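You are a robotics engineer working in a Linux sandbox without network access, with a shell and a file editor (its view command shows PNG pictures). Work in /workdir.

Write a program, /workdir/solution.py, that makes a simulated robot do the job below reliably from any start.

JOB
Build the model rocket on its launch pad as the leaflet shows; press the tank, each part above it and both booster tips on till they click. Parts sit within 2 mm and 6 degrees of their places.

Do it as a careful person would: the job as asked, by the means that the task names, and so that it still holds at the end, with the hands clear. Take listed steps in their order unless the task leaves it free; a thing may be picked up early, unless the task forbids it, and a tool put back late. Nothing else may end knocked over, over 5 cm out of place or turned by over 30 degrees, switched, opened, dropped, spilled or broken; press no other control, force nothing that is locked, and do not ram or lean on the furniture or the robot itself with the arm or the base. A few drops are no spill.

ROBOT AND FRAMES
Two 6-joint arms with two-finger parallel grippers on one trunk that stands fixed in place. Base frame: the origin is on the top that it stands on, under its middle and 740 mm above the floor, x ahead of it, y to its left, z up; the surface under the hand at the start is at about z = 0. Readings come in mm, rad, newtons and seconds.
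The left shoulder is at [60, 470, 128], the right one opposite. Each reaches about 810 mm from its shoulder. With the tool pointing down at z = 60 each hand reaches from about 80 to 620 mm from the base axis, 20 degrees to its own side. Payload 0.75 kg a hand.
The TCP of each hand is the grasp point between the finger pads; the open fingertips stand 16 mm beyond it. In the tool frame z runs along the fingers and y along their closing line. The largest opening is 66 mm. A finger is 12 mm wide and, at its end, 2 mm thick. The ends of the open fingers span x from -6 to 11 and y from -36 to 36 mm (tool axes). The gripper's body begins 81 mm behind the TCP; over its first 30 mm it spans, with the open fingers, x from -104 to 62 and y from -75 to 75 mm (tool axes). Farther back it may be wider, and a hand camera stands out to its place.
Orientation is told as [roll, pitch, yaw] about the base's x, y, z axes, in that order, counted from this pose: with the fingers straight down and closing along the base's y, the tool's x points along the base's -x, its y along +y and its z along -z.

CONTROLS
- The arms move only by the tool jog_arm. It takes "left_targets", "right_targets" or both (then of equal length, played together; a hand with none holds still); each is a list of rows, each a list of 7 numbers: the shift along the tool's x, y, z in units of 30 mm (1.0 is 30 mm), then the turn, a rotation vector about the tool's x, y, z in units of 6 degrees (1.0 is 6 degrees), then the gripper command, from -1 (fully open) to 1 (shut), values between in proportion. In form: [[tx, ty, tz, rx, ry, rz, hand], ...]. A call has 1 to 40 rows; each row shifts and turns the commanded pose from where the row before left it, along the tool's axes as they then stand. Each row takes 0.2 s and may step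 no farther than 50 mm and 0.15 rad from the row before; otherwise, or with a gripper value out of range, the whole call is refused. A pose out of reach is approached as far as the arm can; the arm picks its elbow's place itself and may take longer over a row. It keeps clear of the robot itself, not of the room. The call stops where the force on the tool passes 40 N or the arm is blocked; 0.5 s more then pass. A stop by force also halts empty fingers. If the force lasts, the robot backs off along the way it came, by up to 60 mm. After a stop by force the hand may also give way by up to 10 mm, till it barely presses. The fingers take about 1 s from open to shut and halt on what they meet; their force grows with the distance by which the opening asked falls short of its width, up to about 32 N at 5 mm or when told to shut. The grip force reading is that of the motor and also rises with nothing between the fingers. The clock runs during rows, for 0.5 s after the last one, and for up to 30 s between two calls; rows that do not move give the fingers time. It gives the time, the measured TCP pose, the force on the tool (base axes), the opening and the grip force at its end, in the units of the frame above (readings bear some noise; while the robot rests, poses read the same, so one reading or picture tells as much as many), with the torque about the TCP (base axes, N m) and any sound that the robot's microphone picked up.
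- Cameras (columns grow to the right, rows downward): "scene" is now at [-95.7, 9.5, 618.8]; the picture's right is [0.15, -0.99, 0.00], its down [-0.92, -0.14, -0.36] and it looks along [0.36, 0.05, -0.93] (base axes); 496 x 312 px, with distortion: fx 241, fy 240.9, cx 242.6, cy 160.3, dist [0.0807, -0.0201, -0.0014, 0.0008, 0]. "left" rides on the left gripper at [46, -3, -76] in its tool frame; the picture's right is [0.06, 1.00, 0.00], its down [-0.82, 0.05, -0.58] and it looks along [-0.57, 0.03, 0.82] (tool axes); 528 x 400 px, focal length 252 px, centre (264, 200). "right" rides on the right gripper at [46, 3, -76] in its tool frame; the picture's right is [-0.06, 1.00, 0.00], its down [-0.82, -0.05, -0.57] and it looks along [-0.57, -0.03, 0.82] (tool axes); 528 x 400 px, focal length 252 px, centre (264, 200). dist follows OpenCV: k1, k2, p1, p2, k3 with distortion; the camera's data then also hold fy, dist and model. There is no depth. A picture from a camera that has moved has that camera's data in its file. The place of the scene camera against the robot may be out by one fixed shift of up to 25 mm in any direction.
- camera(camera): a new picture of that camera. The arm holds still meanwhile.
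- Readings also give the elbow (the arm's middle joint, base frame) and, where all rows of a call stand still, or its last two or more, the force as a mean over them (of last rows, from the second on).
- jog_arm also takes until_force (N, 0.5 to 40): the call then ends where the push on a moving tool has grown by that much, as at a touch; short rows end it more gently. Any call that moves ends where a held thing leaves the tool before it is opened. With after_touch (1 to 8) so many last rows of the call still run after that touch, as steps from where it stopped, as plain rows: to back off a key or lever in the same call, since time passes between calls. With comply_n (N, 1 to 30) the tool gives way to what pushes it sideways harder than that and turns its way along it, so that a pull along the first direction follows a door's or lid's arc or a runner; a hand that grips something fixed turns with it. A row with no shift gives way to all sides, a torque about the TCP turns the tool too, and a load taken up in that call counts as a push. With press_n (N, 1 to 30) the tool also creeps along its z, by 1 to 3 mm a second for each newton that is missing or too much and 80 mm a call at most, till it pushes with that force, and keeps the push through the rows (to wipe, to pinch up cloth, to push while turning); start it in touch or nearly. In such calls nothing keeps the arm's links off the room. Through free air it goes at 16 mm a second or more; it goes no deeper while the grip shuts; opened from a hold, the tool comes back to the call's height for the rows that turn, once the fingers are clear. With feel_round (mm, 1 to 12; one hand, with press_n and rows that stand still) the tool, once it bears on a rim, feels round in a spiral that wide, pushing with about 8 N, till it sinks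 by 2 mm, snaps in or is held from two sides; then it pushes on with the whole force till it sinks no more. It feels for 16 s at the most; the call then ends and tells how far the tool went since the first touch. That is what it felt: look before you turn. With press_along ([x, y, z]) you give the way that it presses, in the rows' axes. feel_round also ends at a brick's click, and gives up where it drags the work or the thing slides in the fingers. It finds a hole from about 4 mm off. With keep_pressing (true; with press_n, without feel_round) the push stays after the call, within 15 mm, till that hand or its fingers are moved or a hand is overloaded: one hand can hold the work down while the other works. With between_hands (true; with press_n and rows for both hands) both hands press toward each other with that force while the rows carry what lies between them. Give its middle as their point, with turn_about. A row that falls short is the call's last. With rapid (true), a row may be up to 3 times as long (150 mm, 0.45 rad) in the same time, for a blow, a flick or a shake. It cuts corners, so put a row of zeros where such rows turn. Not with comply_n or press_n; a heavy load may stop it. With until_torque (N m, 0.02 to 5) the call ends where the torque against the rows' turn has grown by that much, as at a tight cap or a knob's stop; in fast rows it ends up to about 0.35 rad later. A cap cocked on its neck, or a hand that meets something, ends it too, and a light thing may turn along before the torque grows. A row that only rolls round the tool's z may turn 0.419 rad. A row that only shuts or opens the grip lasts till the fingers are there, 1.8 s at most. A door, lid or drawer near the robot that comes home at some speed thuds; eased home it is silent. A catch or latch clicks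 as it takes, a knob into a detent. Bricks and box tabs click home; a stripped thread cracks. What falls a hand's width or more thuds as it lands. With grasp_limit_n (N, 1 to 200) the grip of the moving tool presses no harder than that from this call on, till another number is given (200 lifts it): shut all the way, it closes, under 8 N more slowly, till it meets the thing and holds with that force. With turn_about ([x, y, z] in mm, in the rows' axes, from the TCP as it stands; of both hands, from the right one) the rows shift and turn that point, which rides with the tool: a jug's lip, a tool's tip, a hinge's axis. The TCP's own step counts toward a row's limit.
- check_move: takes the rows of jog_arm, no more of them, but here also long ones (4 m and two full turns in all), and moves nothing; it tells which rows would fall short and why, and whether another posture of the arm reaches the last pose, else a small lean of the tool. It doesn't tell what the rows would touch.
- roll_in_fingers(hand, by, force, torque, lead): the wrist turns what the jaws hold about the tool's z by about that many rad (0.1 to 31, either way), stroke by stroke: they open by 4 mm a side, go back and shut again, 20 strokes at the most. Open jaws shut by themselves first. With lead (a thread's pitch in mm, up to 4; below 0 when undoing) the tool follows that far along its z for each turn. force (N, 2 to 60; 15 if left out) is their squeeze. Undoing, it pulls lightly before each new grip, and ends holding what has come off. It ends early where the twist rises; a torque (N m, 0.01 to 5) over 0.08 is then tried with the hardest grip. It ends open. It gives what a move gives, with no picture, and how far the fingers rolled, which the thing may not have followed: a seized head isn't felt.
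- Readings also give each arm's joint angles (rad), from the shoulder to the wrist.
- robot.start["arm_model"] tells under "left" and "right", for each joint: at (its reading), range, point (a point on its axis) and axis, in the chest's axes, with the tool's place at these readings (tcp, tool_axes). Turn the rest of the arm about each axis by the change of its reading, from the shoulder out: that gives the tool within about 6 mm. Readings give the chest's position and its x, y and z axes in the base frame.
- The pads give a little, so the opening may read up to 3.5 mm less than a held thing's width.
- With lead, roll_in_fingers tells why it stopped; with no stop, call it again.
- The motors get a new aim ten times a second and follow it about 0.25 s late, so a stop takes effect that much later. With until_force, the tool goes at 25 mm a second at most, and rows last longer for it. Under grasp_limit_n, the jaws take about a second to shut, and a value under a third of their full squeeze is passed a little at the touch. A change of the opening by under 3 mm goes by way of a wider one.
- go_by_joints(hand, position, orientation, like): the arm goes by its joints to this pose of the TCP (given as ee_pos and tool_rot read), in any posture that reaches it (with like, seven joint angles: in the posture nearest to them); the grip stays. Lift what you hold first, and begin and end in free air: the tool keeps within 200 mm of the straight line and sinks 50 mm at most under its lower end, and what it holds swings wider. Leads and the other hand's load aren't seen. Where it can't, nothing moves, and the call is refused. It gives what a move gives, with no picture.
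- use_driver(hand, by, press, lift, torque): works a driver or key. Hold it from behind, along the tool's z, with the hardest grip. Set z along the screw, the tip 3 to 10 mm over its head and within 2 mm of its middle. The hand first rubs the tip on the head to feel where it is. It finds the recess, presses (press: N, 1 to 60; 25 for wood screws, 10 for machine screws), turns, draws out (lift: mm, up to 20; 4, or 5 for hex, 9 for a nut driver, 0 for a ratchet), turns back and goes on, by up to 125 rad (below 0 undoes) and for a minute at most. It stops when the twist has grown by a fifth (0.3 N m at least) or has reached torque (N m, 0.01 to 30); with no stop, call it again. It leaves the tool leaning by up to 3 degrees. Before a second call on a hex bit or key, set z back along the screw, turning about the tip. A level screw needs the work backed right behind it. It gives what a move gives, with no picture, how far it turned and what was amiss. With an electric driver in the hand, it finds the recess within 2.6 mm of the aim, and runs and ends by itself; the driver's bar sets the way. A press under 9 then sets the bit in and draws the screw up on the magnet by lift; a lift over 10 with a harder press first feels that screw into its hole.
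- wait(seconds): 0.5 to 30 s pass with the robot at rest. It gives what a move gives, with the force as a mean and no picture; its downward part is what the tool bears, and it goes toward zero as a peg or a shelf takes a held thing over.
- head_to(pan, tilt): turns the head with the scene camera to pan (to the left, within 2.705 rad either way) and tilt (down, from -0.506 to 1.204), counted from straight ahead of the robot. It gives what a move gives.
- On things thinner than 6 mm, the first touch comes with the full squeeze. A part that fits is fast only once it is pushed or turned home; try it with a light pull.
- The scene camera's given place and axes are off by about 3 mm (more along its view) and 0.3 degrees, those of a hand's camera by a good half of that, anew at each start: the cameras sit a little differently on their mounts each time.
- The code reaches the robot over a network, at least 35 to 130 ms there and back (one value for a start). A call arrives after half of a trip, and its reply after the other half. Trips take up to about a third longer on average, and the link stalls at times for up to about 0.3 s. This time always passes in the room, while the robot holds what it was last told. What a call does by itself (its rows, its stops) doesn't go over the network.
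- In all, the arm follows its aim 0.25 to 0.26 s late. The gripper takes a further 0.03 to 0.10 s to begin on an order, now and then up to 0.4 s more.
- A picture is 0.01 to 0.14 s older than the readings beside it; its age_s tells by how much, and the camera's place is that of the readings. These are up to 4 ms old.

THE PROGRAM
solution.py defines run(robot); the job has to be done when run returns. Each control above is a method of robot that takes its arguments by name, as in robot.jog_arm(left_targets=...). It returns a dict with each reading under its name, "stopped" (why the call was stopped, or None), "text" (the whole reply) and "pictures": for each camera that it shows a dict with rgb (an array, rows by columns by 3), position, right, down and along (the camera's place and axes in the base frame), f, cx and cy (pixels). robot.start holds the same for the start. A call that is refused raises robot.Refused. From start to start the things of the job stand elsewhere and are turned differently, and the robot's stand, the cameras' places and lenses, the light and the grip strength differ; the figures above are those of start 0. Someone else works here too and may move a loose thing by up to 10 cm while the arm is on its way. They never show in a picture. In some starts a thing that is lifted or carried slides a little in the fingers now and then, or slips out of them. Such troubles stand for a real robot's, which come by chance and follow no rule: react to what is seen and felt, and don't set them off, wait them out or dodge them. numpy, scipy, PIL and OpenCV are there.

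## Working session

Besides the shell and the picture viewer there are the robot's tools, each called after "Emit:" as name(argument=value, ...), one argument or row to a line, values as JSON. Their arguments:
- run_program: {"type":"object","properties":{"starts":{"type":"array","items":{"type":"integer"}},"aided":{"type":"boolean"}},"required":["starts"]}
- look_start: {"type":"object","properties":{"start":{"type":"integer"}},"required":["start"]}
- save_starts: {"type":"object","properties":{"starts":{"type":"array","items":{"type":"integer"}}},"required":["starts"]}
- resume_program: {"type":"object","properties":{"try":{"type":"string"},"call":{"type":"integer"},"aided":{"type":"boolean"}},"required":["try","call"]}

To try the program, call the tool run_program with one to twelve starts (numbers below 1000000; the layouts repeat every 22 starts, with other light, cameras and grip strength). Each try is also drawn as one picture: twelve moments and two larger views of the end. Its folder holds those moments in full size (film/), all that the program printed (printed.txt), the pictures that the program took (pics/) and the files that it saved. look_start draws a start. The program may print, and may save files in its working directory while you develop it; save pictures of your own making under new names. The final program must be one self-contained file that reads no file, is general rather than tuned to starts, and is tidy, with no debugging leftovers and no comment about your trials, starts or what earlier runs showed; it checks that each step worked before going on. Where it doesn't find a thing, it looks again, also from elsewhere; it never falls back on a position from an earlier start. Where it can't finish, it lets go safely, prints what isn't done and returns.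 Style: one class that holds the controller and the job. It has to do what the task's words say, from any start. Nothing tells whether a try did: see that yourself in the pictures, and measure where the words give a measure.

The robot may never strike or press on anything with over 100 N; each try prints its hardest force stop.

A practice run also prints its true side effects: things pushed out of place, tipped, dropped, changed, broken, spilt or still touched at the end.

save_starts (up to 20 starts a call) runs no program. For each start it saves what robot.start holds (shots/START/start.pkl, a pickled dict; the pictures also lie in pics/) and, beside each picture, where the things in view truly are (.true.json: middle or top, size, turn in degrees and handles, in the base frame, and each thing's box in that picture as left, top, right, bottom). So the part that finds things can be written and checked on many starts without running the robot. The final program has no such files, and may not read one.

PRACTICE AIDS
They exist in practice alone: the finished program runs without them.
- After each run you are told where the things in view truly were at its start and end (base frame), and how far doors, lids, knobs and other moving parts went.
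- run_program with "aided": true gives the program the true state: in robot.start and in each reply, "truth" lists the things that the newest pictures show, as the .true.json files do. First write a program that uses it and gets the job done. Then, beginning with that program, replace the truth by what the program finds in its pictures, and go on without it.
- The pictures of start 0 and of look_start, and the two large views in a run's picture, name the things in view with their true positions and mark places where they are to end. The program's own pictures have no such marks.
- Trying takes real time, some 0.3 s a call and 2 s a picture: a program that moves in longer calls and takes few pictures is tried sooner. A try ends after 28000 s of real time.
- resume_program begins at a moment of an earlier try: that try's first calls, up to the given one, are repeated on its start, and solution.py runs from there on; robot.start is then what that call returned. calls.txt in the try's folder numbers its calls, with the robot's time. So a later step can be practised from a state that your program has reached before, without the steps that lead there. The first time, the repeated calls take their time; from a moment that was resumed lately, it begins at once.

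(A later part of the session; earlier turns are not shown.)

Emit:
run_program(
  starts=[1,2,4,5,6,7,8,9,10,11,12,13],
)

```text
start 1: the program ran to its end; ended at 673 s after 439 calls; force stops 1, the hardest at 40 N; side effects: none; picture: runs/014_start1/film.png
truly, at the start (base frame, mm): launch pad middle [156.0, 17.0, 18.0], turned -93.0 degrees; tail section middle [15.0, -143.0, 36.0], turned 9.0 degrees; fin middle [140.0, 329.0, 32.0], turned 2.0 degrees; fin middle [141.0, 283.0, 32.0], turned 2.0 degrees; fin middle [143.0, 237.0, 32.0], turned 2.0 degrees; fin middle [144.0, 191.0, 32.0], turned 2.0 degrees; booster middle [306.0, -47.0, 48.0], turned 129.0 degrees; booster middle [319.0, 42.0, 48.0], turned -60.0 degrees; fuel tank middle [155.0, -143.0, 34.0], turned 51.0 degrees; booster tip middle [248.0, 129.0, 15.0], turned -23.0 degrees; booster tip middle [8.0, 199.0, 15.0], turned 144.0 degrees; stage adapter middle [22.0, -290.0, 16.0], turned 90.0 degrees; upper stage middle [270.0, -221.0, 25.0], turned 9.0 degrees; nose cone middle [144.0, -311.0, 24.0], turned -69.0 degrees; leaflet middle [487.0, 3.0, 133.0], turned -84.0 degrees; booster stand middle [244.0, 295.0, 18.0], turned -90.0 degrees
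truly, at the end (base frame, mm): launch pad middle [156.0, 16.0, 18.0], turned -93.0 degrees; tail section middle [155.0, 16.0, 52.0], turned 87.0 degrees; fin middle [124.0, -12.0, 49.0], turned -138.0 degrees; fin middle [127.0, 47.0, 49.0], turned 132.0 degrees; fin middle [184.0, -15.0, 49.0], turned -48.0 degrees; booster middle [154.0, -24.0, 78.0], turned 162.0 degrees; booster middle [157.0, 57.0, 78.0], turned -92.0 degrees; fuel tank middle [155.0, 16.0, 110.0], turned -93.0 degrees; booster tip middle [154.0, -24.0, 133.0], turned -66.0 degrees; booster tip middle [157.0, 57.0, 133.0], turned 156.0 degrees; stage adapter middle [155.0, 16.0, 150.0], turned 89.0 degrees; upper stage middle [156.0, 16.0, 181.0], turned 50.0 degrees; nose cone middle [156.0, 16.0, 220.0], turned -44.0 degrees; booster stand middle [244.0, 295.0, 18.0], turned -90.0 degrees; fin rack middle [140.0, 268.0, 8.0], turned -88.0 degrees
The rocket is built.

start 2: the program ran to its end; ended at 717 s after 471 calls; force stops 0; side effects: none; picture: runs/014_start2/film.png
truly, at the start (base frame, mm): launch pad middle [174.0, -51.0, 18.0], turned -96.0 degrees; tail section middle [313.0, -161.0, 36.0], turned -151.0 degrees; fin middle [103.0, 220.0, 32.0], turned 1.0 degrees; fin middle [104.0, 174.0, 32.0], turned 1.0 degrees; fin middle [105.0, 128.0, 32.0], turned 1.0 degrees; fin middle [106.0, 82.0, 32.0], turned 1.0 degrees; booster middle [3.0, 189.0, 48.0], turned 84.0 degrees; booster middle [288.0, 99.0, 48.0], turned 73.0 degrees; fuel tank middle [161.0, -220.0, 34.0], turned -65.0 degrees; booster tip middle [176.0, 199.0, 15.0], turned 76.0 degrees; booster tip middle [158.0, 362.0, 15.0], turned -159.0 degrees; stage adapter middle [307.0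, -244.0, 16.0], turned -173.0 degrees; upper stage middle [313.0, -57.0, 25.0], turned 0.0 degrees; nose cone middle [271.0, -381.0, 24.0], turned 174.0 degrees; leaflet middle [469.0, 26.0, 133.0], turned -92.0 degrees; booster stand middle [244.0, 245.0, 18.0], turned -90.0 degrees
truly, at the end (base frame, mm): launch pad middle [172.0, -52.0, 18.0], turned -97.0 degrees; tail section middle [172.0, -53.0, 52.0], turned -97.0 degrees; fin middle [146.0, -19.0, 49.0], turned 128.0 degrees; fin middle [205.0, -26.0, 49.0], turned 38.0 degrees; fin middle [139.0, -79.0, 49.0], turned -142.0 degrees; booster middle [177.0, -12.0, 78.0], turned -103.0 degrees; booster middle [167.0, -92.0, 78.0], turned 107.0 degrees; fuel tank middle [172.0, -53.0, 110.0], turned -97.0 degrees; booster tip middle [167.0, -92.0, 133.0], turned 40.0 degrees; booster tip middle [177.0, -12.0, 133.0], turned 146.0 degrees; stage adapter middle [172.0, -53.0, 150.0], turned -81.0 degrees; upper stage middle [172.0, -53.0, 181.0], turned 10.0 degrees; nose cone middle [172.0, -53.0, 220.0], turned -136.0 degrees; booster stand middle [244.0, 245.0, 18.0], turned -90.0 degrees; fin rack middle [102.0, 154.0, 8.0], turned -89.0 degrees
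Setback: the left arm stopped short.
The rocket is built.

start 4: the program ran to its end; ended at 865 s after 539 calls; force stops 5, the hardest at 47 N; side effects: none; picture: runs/014_start4/film.png
truly, at the start (base frame, mm): launch pad middle [149.0, 23.0, 18.0], turned -94.0 degrees; tail section middle [-41.0, -156.0, 36.0], turned -94.0 degrees; fin middle [41.0, 311.0, 32.0], turned 6.0 degrees; fin middle [46.0, 265.0, 32.0], turned 6.0 degrees; fin middle [51.0, 220.0, 32.0], turned 6.0 degrees; fin middle [56.0, 174.0, 32.0], turned 6.0 degrees; booster middle [244.0, 161.0, 48.0], turned 45.0 degrees; booster middle [300.0, 17.0, 48.0], turned 102.0 degrees; fuel tank middle [-11.0, -332.0, 34.0], turned 147.0 degrees; booster tip middle [302.0, -38.0, 15.0], turned 139.0 degrees; booster tip middle [304.0, 257.0, 15.0], turned -170.0 degrees; stage adapter middle [141.0, -120.0, 16.0], turned -106.0 degrees; upper stage middle [392.0, -252.0, 25.0], turned -53.0 degrees; nose cone middle [106.0, -202.0, 24.0], turned -129.0 degrees; leaflet middle [447.0, 65.0, 133.0], turned -91.0 degrees; booster stand middle [194.0, 295.0, 18.0], turned -90.0 degrees
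truly, at the end (base frame, mm): launch pad middle [148.0, 25.0, 18.0], turned -95.0 degrees; tail section middle [148.0, 25.0, 52.0], turned -95.0 degrees; fin middle [181.0, 51.0, 49.0], turned 40.0 degrees; fin middle [116.0, -2.0, 49.0], turned -140.0 degrees; fin middle [121.0, 57.0, 49.0], turned 130.0 degrees; booster middle [152.0, 65.0, 78.0], turned -3.0 degrees; booster middle [145.0, -16.0, 78.0], turned 132.0 degrees; fuel tank middle [148.0, 25.0, 110.0], turned 85.0 degrees; booster tip middle [146.0, -16.0, 134.0], turned -17.0 degrees; booster tip middle [153.0, 65.0, 134.0], turned -18.0 degrees; stage adapter middle [148.0, 25.0, 150.0], turned -105.0 degrees; upper stage middle [148.0, 25.0, 181.0], turned 5.0 degrees; nose cone middle [148.0, 25.0, 220.0], turned -84.0 degrees; booster stand middle [194.0, 295.0, 18.0], turned -90.0 degrees; fin rack middle [48.0, 245.0, 8.0], turned -83.0 degrees
Setback: the right arm stopped short.
Setback: the right arm stopped short.
Setback: the right arm stopped short.
Setback: the right arm stopped short.
Setback: the right arm stopped short.
The rocket is built.

start 5: the program ran to its end; ended at 720 s after 458 calls; force stops 0; side effects: none; picture: runs/014_start5/film.png
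truly, at the start (base frame, mm): launch pad middle [226.0, -30.0, 18.0], turned 27.0 degrees; tail section middle [30.0, -172.0, 36.0], turned -34.0 degrees; fin middle [138.0, 258.0, 32.0], turned -6.0 degrees; fin middle [133.0, 212.0, 32.0], turned -6.0 degrees; fin middle [128.0, 166.0, 32.0], turned -6.0 degrees; fin middle [123.0, 121.0, 32.0], turned -6.0 degrees; booster middle [316.0, 122.0, 48.0], turned -123.0 degrees; booster middle [44.0, 79.0, 48.0], turned 114.0 degrees; fuel tank middle [183.0, -354.0, 34.0], turned 81.0 degrees; booster tip middle [299.0, 346.0, 15.0], turned -35.0 degrees; booster tip middle [160.0, 371.0, 15.0], turned 153.0 degrees; stage adapter middle [341.0, -341.0, 16.0], turned 45.0 degrees; upper stage middle [298.0, -205.0, 25.0], turned 121.0 degrees; nose cone middle [51.0, -263.0, 24.0], turned 176.0 degrees; leaflet middle [483.0, 42.0, 133.0], turned -94.0 degrees; booster stand middle [244.0, 245.0, 18.0], turned -90.0 degrees
truly, at the end (base frame, mm): launch pad middle [226.0, -30.0, 18.0], turned 27.0 degrees; tail section middle [226.0, -30.0, 52.0], turned 27.0 degrees; fin middle [186.0, -17.0, 49.0], turned 162.0 degrees; fin middle [239.0, 10.0, 49.0], turned 72.0 degrees; fin middle [213.0, -71.0, 49.0], turned -108.0 degrees; booster middle [261.0, -12.0, 78.0], turned -23.0 degrees; booster middle [190.0, -49.0, 78.0], turned 13.0 degrees; fuel tank middle [226.0, -30.0, 110.0], turned -153.0 degrees; booster tip middle [191.0, -49.0, 134.0], turned 45.0 degrees; booster tip middle [261.0, -12.0, 134.0], turned -130.0 degrees; stage adapter middle [226.0, -30.0, 150.0], turned 168.0 degrees; upper stage middle [226.0, -31.0, 181.0], turned 134.0 degrees; nose cone middle [226.0, -31.0, 220.0], turned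 159.0 degrees; booster stand middle [244.0, 245.0, 18.0], turned -90.0 degrees; fin rack middle [130.0, 199.0, 8.0], turned -96.0 degrees
Setback: the right arm stopped short.
Setback: the tip is not where it was.
The rocket is built.

start 6: the program ran to its end; ended at 269 s after 146 calls; force stops 0; side effects: none; picture: runs/014_start6/film.png
truly, at the start (base frame, mm): launch pad middle [148.0, -90.0, 18.0], turned -98.0 degrees; tail section middle [-81.0, -295.0, 36.0], turned -87.0 degrees; fin middle [65.0, 230.0, 32.0], turned -2.0 degrees; fin middle [63.0, 184.0, 32.0], turned -2.0 degrees; fin middle [62.0, 138.0, 32.0], turned -2.0 degrees; fin middle [60.0, 92.0, 32.0], turned -2.0 degrees; booster middle [280.0, 72.0, 48.0], turned -117.0 degrees; booster middle [377.0, 188.0, 48.0], turned 85.0 degrees; fuel tank middle [-46.0, -162.0, 34.0], turned -63.0 degrees; booster tip middle [299.0, -178.0, 15.0], turned 164.0 degrees; booster tip middle [147.0, 64.0, 15.0], turned -91.0 degrees; stage adapter middle [139.0, -241.0, 16.0], turned -165.0 degrees; upper stage middle [324.0, -423.0, 25.0], turned 177.0 degrees; nose cone middle [245.0, -395.0, 24.0], turned -10.0 degrees; leaflet middle [439.0, -125.0, 133.0], turned -92.0 degrees; booster stand middle [194.0, 195.0, 18.0], turned -90.0 degrees
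truly, at the end (base frame, mm): launch pad middle [148.0, -89.0, 18.0], turned -98.0 degrees; tail section middle [148.0, -89.0, 52.0], turned -98.0 degrees; fin middle [182.0, -64.0, 49.0], turned 37.0 degrees; fin middle [123.0, -55.0, 49.0], turned 127.0 degrees; fin middle [61.0, 142.0, 32.0], turned -2.0 degrees; fin middle [60.0, 96.0, 32.0], turned -2.0 degrees; booster middle [280.0, 72.0, 48.0], turned -117.0 degrees; booster middle [377.0, 188.0, 48.0], turned 85.0 degrees; fuel tank middle [-46.0, -162.0, 34.0], turned -63.0 degrees; booster tip middle [299.0, -178.0, 15.0], turned 164.0 degrees; booster tip middle [147.0, 64.0, 15.0], turned -91.0 degrees; stage adapter middle [139.0, -241.0, 16.0], turned -165.0 degrees; upper stage middle [324.0, -423.0, 25.0], turned 177.0 degrees; nose cone middle [245.0, -395.0, 24.0], turned -10.0 degrees; booster stand middle [194.0, 195.0, 18.0], turned -90.0 degrees; fin rack middle [61.0, 165.0, 8.0], turned -92.0 degrees
Setback: the right arm stopped short.
Setback: the right arm stopped short.
Setback: the right arm stopped short.
Setback: the right arm stopped short.
Setback: the right arm stopped short.
Setback: the right arm stopped short.
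Setback: the right arm stopped short.
Setback: the right arm stopped short.
Setback: the right arm stopped short.
Setback: the right arm stopped short.
Setback: the right arm stopped short.
Setback: the right arm stopped short.
Setback: the right arm stopped short.
Setback: the right arm stopped short.
Setback: the right arm stopped short.
Setback: the right arm stopped short.
Setback: the right arm stopped short.
Not done: fin, fin, tank, booster, booster, tip, tip, adapter, upper stage, nose.

start 7: the program ran to its end; ended at 645 s after 432 calls; force stops 0; side effects: none; picture: runs/014_start7/film.png
truly, at the start (base frame, mm): launch pad middle [149.0, -10.0, 18.0], turned -86.0 degrees; tail section middle [23.0, -315.0, 36.0], turned -163.0 degrees; fin middle [58.0, 284.0, 32.0], turned -2.0 degrees; fin middle [56.0, 238.0, 32.0], turned -2.0 degrees; fin middle [55.0, 192.0, 32.0], turned -2.0 degrees; fin middle [53.0, 146.0, 32.0], turned -2.0 degrees; booster middle [231.0, 341.0, 48.0], turned -152.0 degrees; booster middle [219.0, 245.0, 53.0], turned 126.0 degrees; fuel tank middle [194.0, -278.0, 34.0], turned 107.0 degrees; booster tip middle [67.0, -139.0, 15.0], turned -162.0 degrees; booster tip middle [279.0, -135.0, 15.0], turned -100.0 degrees; stage adapter middle [154.0, 118.0, 16.0], turned -70.0 degrees; upper stage middle [309.0, 25.0, 25.0], turned 0.0 degrees; nose cone middle [262.0, -382.0, 24.0], turned 46.0 degrees; booster stand middle [236.0, 242.0, 18.0], turned -84.0 degrees; fin rack middle [55.0, 215.0, 8.0], turned -92.0 degrees
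truly, at the end (base frame, mm): launch pad middle [148.0, -10.0, 18.0], turned -86.0 degrees; tail section middle [148.0, -11.0, 52.0], turned 94.0 degrees; fin middle [176.0, 21.0, 49.0], turned 49.0 degrees; fin middle [121.0, -42.0, 49.0], turned -131.0 degrees; fin middle [117.0, 17.0, 49.0], turned 139.0 degrees; booster middle [146.0, 30.0, 78.0], turned 136.0 degrees; booster middle [151.0, -51.0, 78.0], turned 102.0 degrees; fuel tank middle [148.0, -11.0, 110.0], turned 94.0 degrees; booster tip middle [146.0, 30.0, 133.0], turned -159.0 degrees; booster tip middle [151.0, -50.0, 134.0], turned -82.0 degrees; stage adapter middle [148.0, -11.0, 150.0], turned 130.0 degrees; upper stage middle [148.0, -11.0, 181.0], turned -27.0 degrees; nose cone middle [148.0, -11.0, 220.0], turned 79.0 degrees; booster stand middle [236.0, 242.0, 18.0], turned -84.0 degrees; fin rack middle [54.0, 222.0, 8.0], turned -92.0 degrees
The rocket is built.

start 8: the program ran to its end; ended at 673 s after 440 calls; force stops 0; side effects: none; picture: runs/014_start8/film.png
truly, at the start (base frame, mm): launch pad middle [160.0, -24.0, 18.0], turned -8.0 degrees; tail section middle [112.0, -287.0, 36.0], turned 104.0 degrees; fin middle [98.0, 247.0, 32.0], turned -37.0 degrees; fin middle [70.0, 211.0, 32.0], turned -37.0 degrees; fin middle [42.0, 174.0, 32.0], turned -37.0 degrees; fin middle [14.0, 137.0, 32.0], turned -37.0 degrees; booster middle [314.0, 324.0, 48.0], turned -131.0 degrees; booster middle [288.0, -145.0, 48.0], turned -120.0 degrees; fuel tank middle [214.0, -262.0, 34.0], turned 54.0 degrees; booster tip middle [2.0, -147.0, 15.0], turned 49.0 degrees; booster tip middle [237.0, 390.0, 15.0], turned -65.0 degrees; stage adapter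 middle [303.0, 101.0, 16.0], turned -176.0 degrees; upper stage middle [223.0, -436.0, 25.0], turned 140.0 degrees; nose cone middle [203.0, -163.0, 24.0], turned -101.0 degrees; leaflet middle [498.0, -19.0, 133.0], turned -93.0 degrees; booster stand middle [244.0, 245.0, 18.0], turned -90.0 degrees
truly, at the end (base frame, mm): launch pad middle [160.0, -22.0, 18.0], turned -9.0 degrees; tail section middle [160.0, -22.0, 52.0], turned -10.0 degrees; fin middle [184.0, -56.0, 49.0], turned -55.0 degrees; fin middle [125.0, -46.0, 49.0], turned -145.0 degrees; fin middle [135.0, 12.0, 49.0], turned 125.0 degrees; fin middle [194.0, 3.0, 49.0], turned 35.0 degrees; booster middle [120.0, -16.0, 78.0], turned 66.0 degrees; booster middle [200.0, -28.0, 78.0], turned -9.0 degrees; fuel tank middle [160.0, -22.0, 110.0], turned -9.0 degrees; booster tip middle [199.0, -28.0, 133.0], turned 87.0 degrees; booster tip middle [120.0, -16.0, 134.0], turned 150.0 degrees; stage adapter middle [160.0, -22.0, 150.0], turned 122.0 degrees; upper stage middle [160.0, -22.0, 181.0], turned -151.0 degrees; nose cone middle [160.0, -22.0, 220.0], turned -36.0 degrees; booster stand middle [244.0, 245.0, 18.0], turned -90.0 degrees; fin rack middle [58.0, 198.0, 8.0], turned -127.0 degrees
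The rocket is built.

start 9: the program ran to its end; ended at 683 s after 439 calls; force stops 0; side effects: none; picture: runs/014_start9/film.png
truly, at the start (base frame, mm): launch pad middle [172.0, -17.0, 18.0], turned -92.0 degrees; tail section middle [121.0, -146.0, 36.0], turned -137.0 degrees; fin middle [125.0, 264.0, 32.0], turned 0.0 degrees; fin middle [125.0, 218.0, 32.0], turned 0.0 degrees; fin middle [125.0, 172.0, 32.0], turned 0.0 degrees; fin middle [125.0, 126.0, 32.0], turned 0.0 degrees; booster middle [219.0, 101.0, 48.0], turned 126.0 degrees; booster middle [93.0, 360.0, 48.0], turned 122.0 degrees; fuel tank middle [64.0, -261.0, 34.0], turned 32.0 degrees; booster tip middle [298.0, -38.0, 15.0], turned 48.0 degrees; booster tip middle [42.0, 109.0, 15.0], turned -128.0 degrees; stage adapter middle [243.0, -178.0, 16.0], turned -16.0 degrees; upper stage middle [309.0, 81.0, 25.0], turned 11.0 degrees; nose cone middle [232.0, -390.0, 24.0], turned 95.0 degrees; booster stand middle [244.0, 245.0, 18.0], turned -90.0 degrees; leaflet middle [455.0, 62.0, 133.0], turned -91.0 degrees
truly, at the end (base frame, mm): launch pad middle [172.0, -17.0, 18.0], turned -92.0 degrees; tail section middle [172.0, -17.0, 52.0], turned -93.0 degrees; fin middle [143.0, 14.0, 49.0], turned 132.0 degrees; fin middle [140.0, -45.0, 49.0], turned -138.0 degrees; booster middle [170.0, -58.0, 78.0], turned 114.0 degrees; booster middle [173.0, 23.0, 78.0], turned -40.0 degrees; fuel tank middle [172.0, -17.0, 110.0], turned -93.0 degrees; booster tip middle [170.0, -58.0, 133.0], turned 45.0 degrees; booster tip middle [173.0, 23.0, 133.0], turned -116.0 degrees; stage adapter middle [172.0, -17.0, 150.0], turned 25.0 degrees; upper stage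 middle [172.0, -17.0, 181.0], turned -9.0 degrees; nose cone middle [172.0, -17.0, 220.0], turned 133.0 degrees; booster stand middle [244.0, 245.0, 18.0], turned -90.0 degrees; fin rack middle [123.0, 200.0, 8.0], turned -90.0 degrees
Setback: the nose is not where it was.
The rocket is built.

start 10: the program ran to its end; ended at 736 s after 487 calls; force stops 0; side effects: none; picture: runs/014_start10/film.png
truly, at the start (base frame, mm): launch pad middle [150.0, -13.0, 18.0], turned -86.0 degrees; tail section middle [43.0, -265.0, 36.0], turned -85.0 degrees; fin middle [115.0, 253.0, 32.0], turned -22.0 degrees; fin middle [98.0, 210.0, 32.0], turned -22.0 degrees; fin middle [80.0, 168.0, 32.0], turned -22.0 degrees; fin middle [63.0, 125.0, 32.0], turned -22.0 degrees; booster middle [335.0, 221.0, 48.0], turned -172.0 degrees; booster middle [220.0, 134.0, 48.0], turned 81.0 degrees; fuel tank middle [368.0, -415.0, 34.0], turned -58.0 degrees; booster tip middle [268.0, -56.0, 15.0], turned -114.0 degrees; booster tip middle [112.0, 332.0, 15.0], turned 13.0 degrees; stage adapter middle [286.0, 78.0, 16.0], turned -113.0 degrees; upper stage middle [80.0, -336.0, 25.0], turned 171.0 degrees; nose cone middle [232.0, -262.0, 24.0], turned 174.0 degrees; leaflet middle [480.0, 67.0, 133.0], turned -87.0 degrees; booster stand middle [244.0, 245.0, 18.0], turned -90.0 degrees
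truly, at the end (base frame, mm): launch pad middle [150.0, -13.0, 18.0], turned -86.0 degrees; tail section middle [150.0, -13.0, 52.0], turned -86.0 degrees; fin middle [178.0, 18.0, 49.0], turned 49.0 degrees; fin middle [118.0, 14.0, 49.0], turned 139.0 degrees; fin middle [122.0, -45.0, 49.0], turned -131.0 degrees; booster middle [152.0, -54.0, 78.0], turned 146.0 degrees; booster middle [147.0, 27.0, 78.0], turned 56.0 degrees; fuel tank middle [150.0, -13.0, 110.0], turned 94.0 degrees; booster tip middle [152.0, -54.0, 133.0], turned -98.0 degrees; booster tip middle [147.0, 27.0, 133.0], turned 1.0 degrees; stage adapter middle [150.0, -13.0, 150.0], turned -125.0 degrees; upper stage middle [150.0, -13.0, 181.0], turned -109.0 degrees; nose cone middle [151.0, -13.0, 221.0], turned -91.0 degrees; booster stand middle [244.0, 245.0, 18.0], turned -90.0 degrees; fin rack middle [89.0, 196.0, 8.0], turned -112.0 degrees
Setback: the right arm stopped short.
The rocket is built.

start 11: the program ran to its end; ended at 656 s after 434 calls; force stops 0; side effects: none; picture: runs/014_start11/film.png
truly, at the start (base frame, mm): launch pad middle [163.0, 22.0, 18.0], turned -106.0 degrees; tail section middle [308.0, -100.0, 36.0], turned 86.0 degrees; fin middle [140.0, 330.0, 32.0], turned 5.0 degrees; fin middle [144.0, 284.0, 32.0], turned 5.0 degrees; fin middle [148.0, 238.0, 32.0], turned 5.0 degrees; fin middle [152.0, 192.0, 32.0], turned 5.0 degrees; booster middle [280.0, 440.0, 48.0], turned -41.0 degrees; booster middle [316.0, 351.0, 48.0], turned 13.0 degrees; fuel tank middle [81.0, -136.0, 34.0], turned 15.0 degrees; booster tip middle [323.0, 149.0, 15.0], turned -36.0 degrees; booster tip middle [52.0, 259.0, 15.0], turned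 -85.0 degrees; stage adapter middle [313.0, 27.0, 16.0], turned -123.0 degrees; upper stage middle [230.0, -166.0, 25.0], turned -65.0 degrees; nose cone middle [294.0, -188.0, 24.0], turned 2.0 degrees; booster stand middle [244.0, 295.0, 18.0], turned -90.0 degrees; fin rack middle [145.0, 261.0, 8.0], turned -85.0 degrees
truly, at the end (base frame, mm): launch pad middle [162.0, 22.0, 18.0], turned -106.0 degrees; tail section middle [163.0, 22.0, 52.0], turned 74.0 degrees; fin middle [143.0, 59.0, 49.0], turned 119.0 degrees; fin middle [126.0, 2.0, 49.0], turned -151.0 degrees; booster middle [174.0, 61.0, 78.0], turned -150.0 degrees; booster middle [152.0, -16.0, 78.0], turned -61.0 degrees; fuel tank middle [163.0, 22.0, 110.0], turned 74.0 degrees; booster tip middle [152.0, -16.0, 133.0], turned -94.0 degrees; booster tip middle [174.0, 61.0, 133.0], turned -101.0 degrees; stage adapter middle [163.0, 22.0, 150.0], turned -124.0 degrees; upper stage middle [163.0, 22.0, 181.0], turned -48.0 degrees; nose cone middle [162.0, 22.0, 220.0], turned 14.0 degrees; booster stand middle [244.0, 295.0, 18.0], turned -90.0 degrees; fin rack middle [143.0, 269.0, 8.0], turned -85.0 degrees
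The rocket is built.

start 12: the program ran to its end; ended at 824 s after 472 calls; force stops 0; side effects: none; picture: runs/014_start12/film.png
truly, at the start (base frame, mm): launch pad middle [137.0, -2.0, 18.0], turned -176.0 degrees; tail section middle [114.0, -226.0, 36.0], turned 93.0 degrees; fin middle [138.0, 264.0, 32.0], turned 0.0 degrees; fin middle [138.0, 218.0, 32.0], turned 0.0 degrees; fin middle [138.0, 172.0, 32.0], turned 0.0 degrees; fin middle [138.0, 126.0, 32.0], turned 0.0 degrees; booster middle [275.0, 108.0, 48.0], turned -161.0 degrees; booster middle [445.0, 283.0, 48.0], turned -107.0 degrees; fuel tank middle [54.0, -319.0, 34.0], turned -175.0 degrees; booster tip middle [204.0, 341.0, 15.0], turned -38.0 degrees; booster tip middle [2.0, 84.0, 15.0], turned -136.0 degrees; stage adapter middle [288.0, -51.0, 16.0], turned -130.0 degrees; upper stage middle [262.0, -156.0, 25.0], turned -28.0 degrees; nose cone middle [295.0, -321.0, 24.0], turned 105.0 degrees; leaflet middle [494.0, 8.0, 133.0], turned -86.0 degrees; fin rack middle [137.0, 195.0, 8.0], turned -90.0 degrees
truly, at the end (base frame, mm): launch pad middle [137.0, -3.0, 18.0], turned -176.0 degrees; tail section middle [137.0, -3.0, 52.0], turned -175.0 degrees; fin middle [163.0, 30.0, 49.0], turned 50.0 degrees; fin middle [110.0, -35.0, 49.0], turned -130.0 degrees; fin middle [104.0, 24.0, 49.0], turned 140.0 degrees; fin middle [169.0, -29.0, 49.0], turned -40.0 degrees; booster middle [97.0, -7.0, 78.0], turned -115.0 degrees; fuel tank middle [137.0, -3.0, 110.0], turned -175.0 degrees; booster tip middle [97.0, -7.0, 133.0], turned -152.0 degrees; booster tip middle [177.0, 1.0, 133.0], turned 110.0 degrees; stage adapter middle [137.0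, -3.0, 150.0], turned -164.0 degrees; upper stage middle [137.0, -3.0, 181.0], turned 9.0 degrees; nose cone middle [137.0, -3.0, 220.0], turned 140.0 degrees; booster stand middle [244.0, 245.0, 18.0], turned -90.0 degrees; fin rack middle [136.0, 203.0, 8.0], turned -90.0 degrees
Setback: the fin is not where it was.
Setback: the fin is not where it was.
Setback: the tip is not in the fingers as it was.
The rocket is built.

start 13: the program ran to its end; ended at 670 s after 439 calls; force stops 0; side effects: none; picture: runs/014_start13/film.png
truly, at the start (base frame, mm): launch pad middle [234.0, 47.0, 18.0], turned -36.0 degrees; tail section middle [-2.0, -147.0, 36.0], turned 16.0 degrees; fin middle [69.0, 279.0, 32.0], turned -32.0 degrees; fin middle [45.0, 240.0, 32.0], turned -32.0 degrees; fin middle [21.0, 201.0, 32.0], turned -32.0 degrees; fin middle [-3.0, 162.0, 32.0], turned -32.0 degrees; booster middle [168.0, 245.0, 48.0], turned -162.0 degrees; booster middle [264.0, 230.0, 48.0], turned -149.0 degrees; fuel tank middle [178.0, -229.0, 34.0], turned 125.0 degrees; booster tip middle [236.0, -135.0, 15.0], turned 6.0 degrees; booster tip middle [315.0, 219.0, 15.0], turned 175.0 degrees; stage adapter middle [292.0, -270.0, 16.0], turned -44.0 degrees; upper stage middle [124.0, -131.0, 25.0], turned 12.0 degrees; nose cone middle [83.0, -206.0, 24.0], turned 133.0 degrees; leaflet middle [485.0, 25.0, 133.0], turned -90.0 degrees; booster stand middle [244.0, 345.0, 18.0], turned -90.0 degrees
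truly, at the end (base frame, mm): launch pad middle [233.0, 46.0, 18.0], turned -36.0 degrees; tail section middle [233.0, 47.0, 52.0], turned -36.0 degrees; fin middle [239.0, 5.0, 49.0], turned -81.0 degrees; fin middle [226.0, 88.0, 49.0], turned 99.0 degrees; fin middle [191.0, 40.0, 49.0], turned -171.0 degrees; booster middle [200.0, 70.0, 78.0], turned -137.0 degrees; booster middle [265.0, 22.0, 78.0], turned -144.0 degrees; fuel tank middle [233.0, 47.0, 110.0], turned 144.0 degrees; booster tip middle [265.0, 23.0, 133.0], turned 95.0 degrees; booster tip middle [200.0, 70.0, 133.0], turned 172.0 degrees; stage adapter middle [233.0, 47.0, 150.0], turned 14.0 degrees; upper stage middle [233.0, 47.0, 181.0], turned 6.0 degrees; nose cone middle [233.0, 47.0, 220.0], turned 112.0 degrees; booster stand middle [244.0, 345.0, 18.0], turned -90.0 degrees; fin rack middle [35.0, 227.0, 8.0], turned -122.0 degrees
The rocket is built.
```

```bash
cd /workdir; ls; ls runs | tail -20; wc -l src/*.py; cat dev/build.sh
```

```text
dev
old
pics
runs
shots
solution.py
src
start0
011_start3
012_start0
012_start1
012_start2
012_start3
012_start4
012_start8
013_start8
014_start1
014_start10
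014_start11
014_start12
014_start13
014_start2
014_start4
014_start5
014_start6
014_start7
014_start8
014_start9
   83 src/a_geometry.py
  248 src/b_shapes.py
  187 src/c_vision.py
  119 src/d_colour.py
   82 src/e_kinematics.py
  105 src/f_tables.py
  200 src/g_class1.py
  242 src/g_class2.py
   87 src/g_class3.py
  262 src/g_class4.py
 1615 total
#!/bin/bash
# usage: build.sh final | dev [run call]
cd /workdir
cat src/*.py > solution.py
if [ "$1" != final ]; then
  if [ -n "$2" ]; then echo "RESUME = ('$2', $3)" >> solution.py; else echo "RESUME = None" >> solution.py; fi
  cat dev/harness.py >> solution.py
  [ -f dev/extra.py ] && cat dev/extra.py >> solution.py
fi
python -c "import ast;ast.parse(open('solution.py').read())" && wc -l solution.py
```

```bash
cd /workdir; cat src/g_class1.py src/f_tables.py
```

```text
class RocketBuilder:
    """Drives the two arms, keeps track of the things on the table, and builds the rocket."""

    def __init__(self, robot):
        self.robot = robot
        self.readings = dict(robot.start)
        self.heard = ""
        self.arms = [self.new_arm(hand, 18 * index) for index, hand in enumerate(("left", "right"))]
        offsets = np.array([0.9, 1.0, 1.0, 2.0, 2.0, 1.5]) * DEG
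        flex = np.array([0.01, 1.5, 2.0, 8.0, 8.0, 0.01]) * DEG
        mount = np.array([1.5, 1.5, 1.5, 0.4 * DEG, 0.4 * DEG, 0.4 * DEG])
        self.covariance = np.diag(np.r_[offsets, flex, mount, offsets, flex, mount, 14, 14, 14] ** 2)
        self.scene, self.scene_shift = None, np.zeros(3)
        self.things, self.mounted = [], []
        added = {kind: self.add_thing(kind) for kind in SCENE_ORDER}
        for place in RACK_PLACES:
            self.add_thing("fin", added["rack"], place)
        self.rocket = added["pad"]

    def new_arm(self, hand, slot):
        model, chest = self.readings["arm_model"][hand], np.array(self.readings["chest position"])
        _, shoulder, elbow, _, wrist, _ = np.array(model["point"])[JOINTS] + chest
        tool = read_frame(self.readings, hand)
        arm = Record(hand=hand, slots=slice(slot, slot + 18), shoulder=shoulder,
                     lengths=[length(elbow - shoulder), length(wrist - elbow), length(model["tcp"] + chest - wrist)],
                     limits=np.array(model["range"])[JOINTS].T, errors=np.zeros(18),
                     camera=inverse(tool) @ camera_frame(self.readings["pictures"][hand]), off_centre=0.0,
                     direction=np.zeros(6), bias=np.zeros(6), push=0, command=tool, opening=FULL_OPENING,
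                     held=None, grip=None, first_grip=None, parked=False, calibrated=False, mishaps=[])
        arm.joints = arm.goal = backward(arm, tool)[0]
        return arm

    # ------------------------------------------------------------------------ moving the arms

    def call(self, control, **arguments):
        """Runs a control of the robot and takes in its readings."""
        reply = getattr(self.robot, control)(**arguments)
        self.readings.update(reply)
        self.heard += reply["text"]
        for arm in self.arms:
            joints = backward(arm, read_frame(self.readings, arm.hand))[0]
            drift = np.r_[np.zeros(12), np.full(3, 0.5), np.full(3, 0.002)] ** 2 * length(joints - arm.joints)
            self.covariance[arm.slots, arm.slots] += np.diag(drift)
            arm.joints = joints
            if self.holds_something(arm):
                arm.held.frame = self.tool(arm) @ arm.grip
        return reply

    def tool(self, arm):
        return true_tool(arm, arm.joints)[0]

    def width(self, arm):
        return self.readings[f"{arm.hand}_grip_width"]

    def holds_something(self, arm):
        return arm.held is not None and self.width(arm) > 0.4 * arm.held.part.width

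    def send(self, arm, frames):
        """Commands these tool frames in turn; tells whether the arm got through them all."""
        grip, rows = 1 - 2 * arm.opening / FULL_OPENING, []
        for frame in frames:
            start, twist = arm.command, twist_between(arm.command, frame)
            pieces = int(max(length(twist[:3]) / 48, length(twist[3:]) / 0.145)) + 1
            for piece in range(pieces):
                reached = nudge(start, twist * (piece + 1) / pieces)
                step = inverse(arm.command) @ reached
                rows.append(np.r_[step[:3, 3] / 30, rotvec(step[:3, :3]) / (6 * DEG), grip].tolist())
                arm.command = reached
        for first in range(0, len(rows), 40):
            reply = self.call("jog_arm", **{f"{arm.hand}_targets": rows[first:first + 40]})
            if reply["stopped"] or "out of reach" in reply["text"]:
                self.get_in_step(arm)
                return False
        return True

    def get_in_step(self, arm):
        """Gives the robot an absolute aim, since its aim is unknown at the start and after a stop."""
        arm.bias, arm.direction, arm.push, arm.goal = np.zeros(6), np.zeros(6), 0, arm.joints
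        arm.command = forward(arm, motor_aim(arm, arm.joints, arm.direction))[0]
        try:
            self.call("go_by_joints", hand=arm.hand, position=arm.command[:3, 3].tolist(),
                      orientation=Rotation.from_matrix(arm.command[:3, :3] @ TOOL_DOWN).as_euler("xyz").tolist(),
                      like=list(self.readings[f"{arm.hand}_joint angles"]))
        except self.robot.Refused:
            arm.command = read_frame(self.readings, arm.hand)

    def follow(self, arm, legs, step=35):
        """Moves along legs (lists of joint readings), easing into and out of each."""
        frames = []
        for leg in legs:
            leg = np.vstack([arm.goal, leg])
            tools = [forward(arm, joints)[0] for joints in leg]
            twists = [twist_between(a, b) for a, b in zip(tools, tools[1:])]
            effort = np.cumsum([0] + [max(length(t[:3]) / step, length(t[3:]) / 0.125, 1e-6) for t in twists])
            speeds = np.ones(int(effort[-1]) + 2)
            speeds[0], speeds[-2:] = 0.6, (0.7, 0.3)
            for progress in np.cumsum(speeds) / speeds.sum() * effort[-1]:
                joints = np.array([np.interp(progress, effort, column) for column in leg.T])
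                arm.direction = np.clip(arm.direction + (joints - arm.goal) / 0.0015, -1, 1)
                arm.goal = joints
                frames.append(forward(arm, motor_aim(arm, joints, arm.direction))[0])
        arm.parked = False
        if not self.send(arm, frames):
            arm.mishaps.append(legs[-1][-1])
            raise RuntimeError(f"the {arm.hand} arm stopped short")
        arm.goal = arm.joints

    def trim(self, arm, target):
        """Learns how far the joints fell short of a frame, so that the next move makes up for it."""
        short = joints_for(arm, target)[0] - arm.joints
        arm.bias = np.clip(arm.bias + 0.6 * np.abs(arm.direction) * short, -0.03, 0.03)
        arm.direction[short * arm.direction < -0.003] = 0

    def line(self, arm, start, end):
        """Joint readings along a straight move of the tool."""
        twist = twist_between(start, end)
        count = int(max(length(twist[:3]) / 20, length(twist[3:]) / 0.15)) + 1
        return [joints_for(arm, nudge(start, twist * (index + 1) / count))[0] for index in range(count)]

    def glide(self, arm, target, step=20):
        self.follow(arm, [self.line(arm, self.tool(arm), target)], step)

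    def lift(self, arm, height):
        self.glide(arm, shift(UP * height) @ self.tool(arm))

    def miss(self, arm, target, point=PINCH):
        return apply(self.tool(arm), point) - apply(target, point)

    def settle(self, arm, target, tolerance, point=PINCH):
        """Glides to a frame and corrects till a point of the tool is that close sideways."""
        for _ in range(5):
            self.glide(arm, target, step=15)
            self.trim(arm, target)
            miss = self.miss(arm, target, point)
            if length(miss[:2]) < tolerance and abs(miss[2]) < tolerance + 1:
                break

    def press(self, arm, force):
        """Presses the held part straight down; no force leaves it at rest where it has got to."""
        if not (force and arm.push):
            arm.goal = arm.joints
        arm.push, arm.direction = force, np.zeros(6)
        aim = forward(arm, motor_aim(arm, arm.goal, arm.direction))[0]
        return self.send(arm, [nudge(arm.command, twist_between(arm.command, aim) / 2), aim])

    def set_opening(self, arm, opening):
        arm.opening = min(opening, FULL_OPENING)
        if not any(self.send(arm, [arm.command] * 2) for _ in range(3)):
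            raise RuntimeError(f"the {arm.hand} fingers were stopped")

    # ------------------------------------------------------------------------- keeping clear

    def clearance(self, arm, joints, opening, load=np.zeros((0, 3))):
        """The least distance from the arm and its load (points in the tool frame) to the room."""
        tool, places, _ = forward(arm, joints + arm.errors[:6])
        hand = np.vstack([hand_balls(opening), np.c_[load, np.zeros(len(load))]])
        hand[:, :3] = apply(tool, hand[:, :3])
        forearm = np.c_[np.linspace(places[2], places[4], 10), np.full(10, 40)]
        lowest = (hand[:, 2] - hand[:, 3] + 8 * (hand[:, 3] == 0)).min()
        return min(lowest, robot_distance(hand, [each.shoulder for each in self.arms]), robot_distance(forearm, []),
                   *(shape_distance(thing.shape, thing.frame, np.vstack([hand, forearm]))
                     for thing in self.things if thing is not arm.held))

    def within_limits(self, arm, joints):
        return ((joints > arm.limits[0] + 0.06) & (joints < arm.limits[1] - 0.06)).all() and joints[4] > SAFE_WRIST_BEND

    def travel(self, arm, target):
        """Goes up, across and down to a frame, as low as keeps the arm and its load clear."""
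        load = apply(arm.grip, arm.held.shape.corners[::2]) if arm.held else PINCH[None]
        start, routes = self.tool(arm), []
        high = max(start[2, 3], target[2, 3])
        if length(start[:2, 3] - target[:2, 3]) > 100:
            high = max(high, CARRYING_HEIGHT - (load @ start[2, :3]).min())
        for level in (high, high + 40, high + 90, max(high, 150) + 140):
            ends = [shift(UP * (level - frame[2, 3])) @ frame for frame in (start, target)]
            first, last = (joints_for(arm, frame)[0] for frame in ends)
            drawn_in = np.r_[(first[0] + last[0]) / 2, -0.35, 1.75, 0, 1.7, (first[5] + last[5]) / 2]
            for corners in ([first, last], [first, drawn_in, last])[:2 if level > high else 1]:
                across = np.vstack([np.linspace(a, b, int(np.abs(b - a).dot((20, 15, 15, 3, 8, 3))) + 2)[1:]
                                    for a, b in zip(corners, corners[1:])])
                rise, fall = self.line(arm, start, ends[0]), self.line(arm, ends[1], target)
                gaps = [self.clearance(arm, joints, arm.opening, load) for joints in (rise[-1], *across)]
                detour = level - high + 60 * (len(corners) - 2)
                legs = [rise, across, fall][int(level < start[2, 3] + 1):2 + int(level > target[2, 3] + 1)]
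                routes.append((min(*gaps, 22) - detour / 40, legs))
            if max(route[0] for route in routes) >= 22 - (level + 40 - high) / 40:
                break
        self.follow(arm, max(routes, key=lambda route: route[0])[1])

    def park(self, arm):
        """Takes the hand out of the way and out of the scene camera's view of the table."""
        if not arm.parked:
            self.travel(arm, pose(TOOL_DOWN, (arm.shoulder[0] + 230, arm.shoulder[1], 240)))
            arm.parked = True
        if arm.held and not self.holds_something(arm):
            thing, arm.held = arm.held, None
            thing.frame, thing.lost, thing.seen = upright(*thing.frame[:2, 3]), True, False
        if not arm.held and arm.opening < FULL_OPENING:
            self.set_opening(arm, FULL_OPENING)

# --------------------------------------------------------------------------------- clearance

FULL_OPENING = 66.0
PINCH = np.array([5.0, 0.0, 8.0])        # where the pads hold a part, in the tool frame
BODY_BALLS = np.array(
    [(x, y, z, 4) for x in np.linspace(-104, 62, 8) for y in (-35, -12, 12, 35) for z in (-81, -111)]
    + [(x, y, z, 4) for x in np.linspace(-45, 45, 5) for y in (-75, -55, 55, 75) for z in (-81, -111)]
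    + [(0, 0, z, 50) for z in (-140, -170, -200)], float)


def hand_balls(opening):
    """The gripper as balls (x, y, z, radius) in the tool frame."""
    points = []
    for side in (1, -1):
        end, middle, *root = finger_corners(opening, side)
        points += [*np.linspace(end + 1.5 * UP, middle, 8), *np.linspace(*root, 3)]
    points = np.array(points)
    points = np.vstack([*points, *(points[:, :2] + points[:, 2:]) / 2])
    return np.vstack([np.c_[points, np.zeros(len(points))], BODY_BALLS])


def robot_distance(balls, shoulders):
    """The least distance of some balls from the camera's mast and the bases of the arms."""
    x, y, z, radii = balls.T
    distances = [np.hypot(0.93 * (x + 4 + 0.38 * np.maximum(z - 96, 0)), y) - 27,
                 np.maximum(np.hypot(x, y) - 56, z - 70)]
    for shoulder in shoulders:
        radial = np.hypot(x - shoulder[0], y - shoulder[1])
        distances += [np.maximum(radial - 92, z - 110), np.maximum(radial - 66, z - 175)]
    return (np.min(distances, 0) - radii).min()


def shape_distance(shape, frame, balls):
    """The least distance between a shape and some balls; far ones count as 50 mm."""
    local = apply(inverse(frame), balls[:, :3])
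    near = np.linalg.norm(local - shape.middle, axis=1) - balls[:, 3] < shape.radius + 50
    if not near.any():
        return 50.0
    return min(((local[near] @ solid[:, :3].T + solid[:, 3]).max(1) - balls[near, 3]).min() for solid in shape.solids)


# ----------------------------------------------------------------------------------- the job

def describe(width, hold, turns, symmetry, base, seats, entry, clicks):
    """How a part is gripped and where it goes.

    width: across the fingers; hold: the point to pinch; turns: the hand's turns about the part
    (degrees); symmetry: in how many turns it looks the same; base: what it goes on; seats: its
    frames on the pad; entry: how far above its seat it first meets the base; clicks: whether it
    is pressed on.
    """
    return Record(width=width, hold=hold, turns=turns, symmetry=symmetry, base=base, seats=seats,
                  entry=entry, clicks=clicks)


ROUND = 24
PARTS = {
    "tail": describe(52, (0, 0, 38), (0, 90), 2, "pad", [upright(z=16)], 19, False),
    "fin": describe(5, (17, 0, 33), (0, 180), 1, "tail",
                [upright(yaw=yaw * DEG) @ shift((16.95, 0, 22)) for yaw in (45, 135, 225, 315)], 54, False),
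    "tank": describe(52, (0, 0, 34), (90,), 2, "tail", [upright(z=76)], 11.8, True),
    "booster": describe(27, (0, 0, 79), (0,), ROUND, "tank", [upright(x, 0, 29.8) for x in (RING, -RING)], 70, False),
    "tip": describe(27, (0, 0, 9), (0,), ROUND, "booster", [upright(x, 0, 117.8) for x in (RING, -RING)], 8.3, True),
    "adapter": describe(52, (0, 0, 9), (0,), ROUND, "tank", [upright(z=134)], 9, True),
    "upper stage": describe(38, (0, 0, 20), (0,), ROUND, "adapter", [upright(z=156)], 9, True),
    "nose": describe(38, (0, 0, 10), (0,), ROUND, "upper stage", [upright(z=196)], 9, True),
}
ROUND_KINDS = [kind for kind, each in PARTS.items() if each.symmetry == ROUND]
SCENE_SLOTS = slice(36, 39)              # the filter holds 18 errors of each arm, then this camera's shift
LEANS = (0, 10, -10, 20, -20, 30, -30, 40, 50, 60)
TABLE_AREA = (-130, 520, -480, 480)
SCENE_ORDER = ("leaflet", "pad", "tank", "rack", "stand", "tail", "booster", "booster",
               "upper stage", "nose", "adapter", "tip", "tip")
SCENE_TURNS = {"leaflet": range(-48, 49, 4), "tank": range(0, 180, 12), "stand": range(0, 180, 12),
               "rack": range(0, 360, 8), "fin": range(0, 360, 15)}
SWEEP = [(x, y) for y in (0, 180, -180, 340, -340) for x in (290, 90)]
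FREE_SPOTS = [upright(x, y) for x in range(100, 381, 35) for y in range(-280, 281, 35)]
ASIDES = [np.zeros(3)] * 2 + [rot(UP * turn * DEG) @ (1.8, 0, 0) for turn in (0, 180, 90, 270)]
CARRYING_HEIGHT = 110                    # clears the tallest loose part, wherever it has been put
REGRIP_COST = 8
ATTEMPTS = 14


def grasp_frame(part, turn, lean):
    """The tool in the part's frame; a positive lean brings the camera's side down."""
    turned = rot(UP * turn * DEG) @ rot((0, -lean * DEG, 0)) @ TOOL_DOWN
    return pose(turned, part.hold) @ shift(-PINCH)


def turned_frames(count):
    return [upright(yaw=2 * np.pi * index / count) for index in range(count)]


def middle_of(thing):
    return apply(thing.frame, thing.shape.middle)


def top_of(thing):
    return apply(thing.frame, thing.shape.corners)[:, 2].max()


def heading(tool):
    return np.arctan2(-tool[0, 1], tool[1, 1])
```

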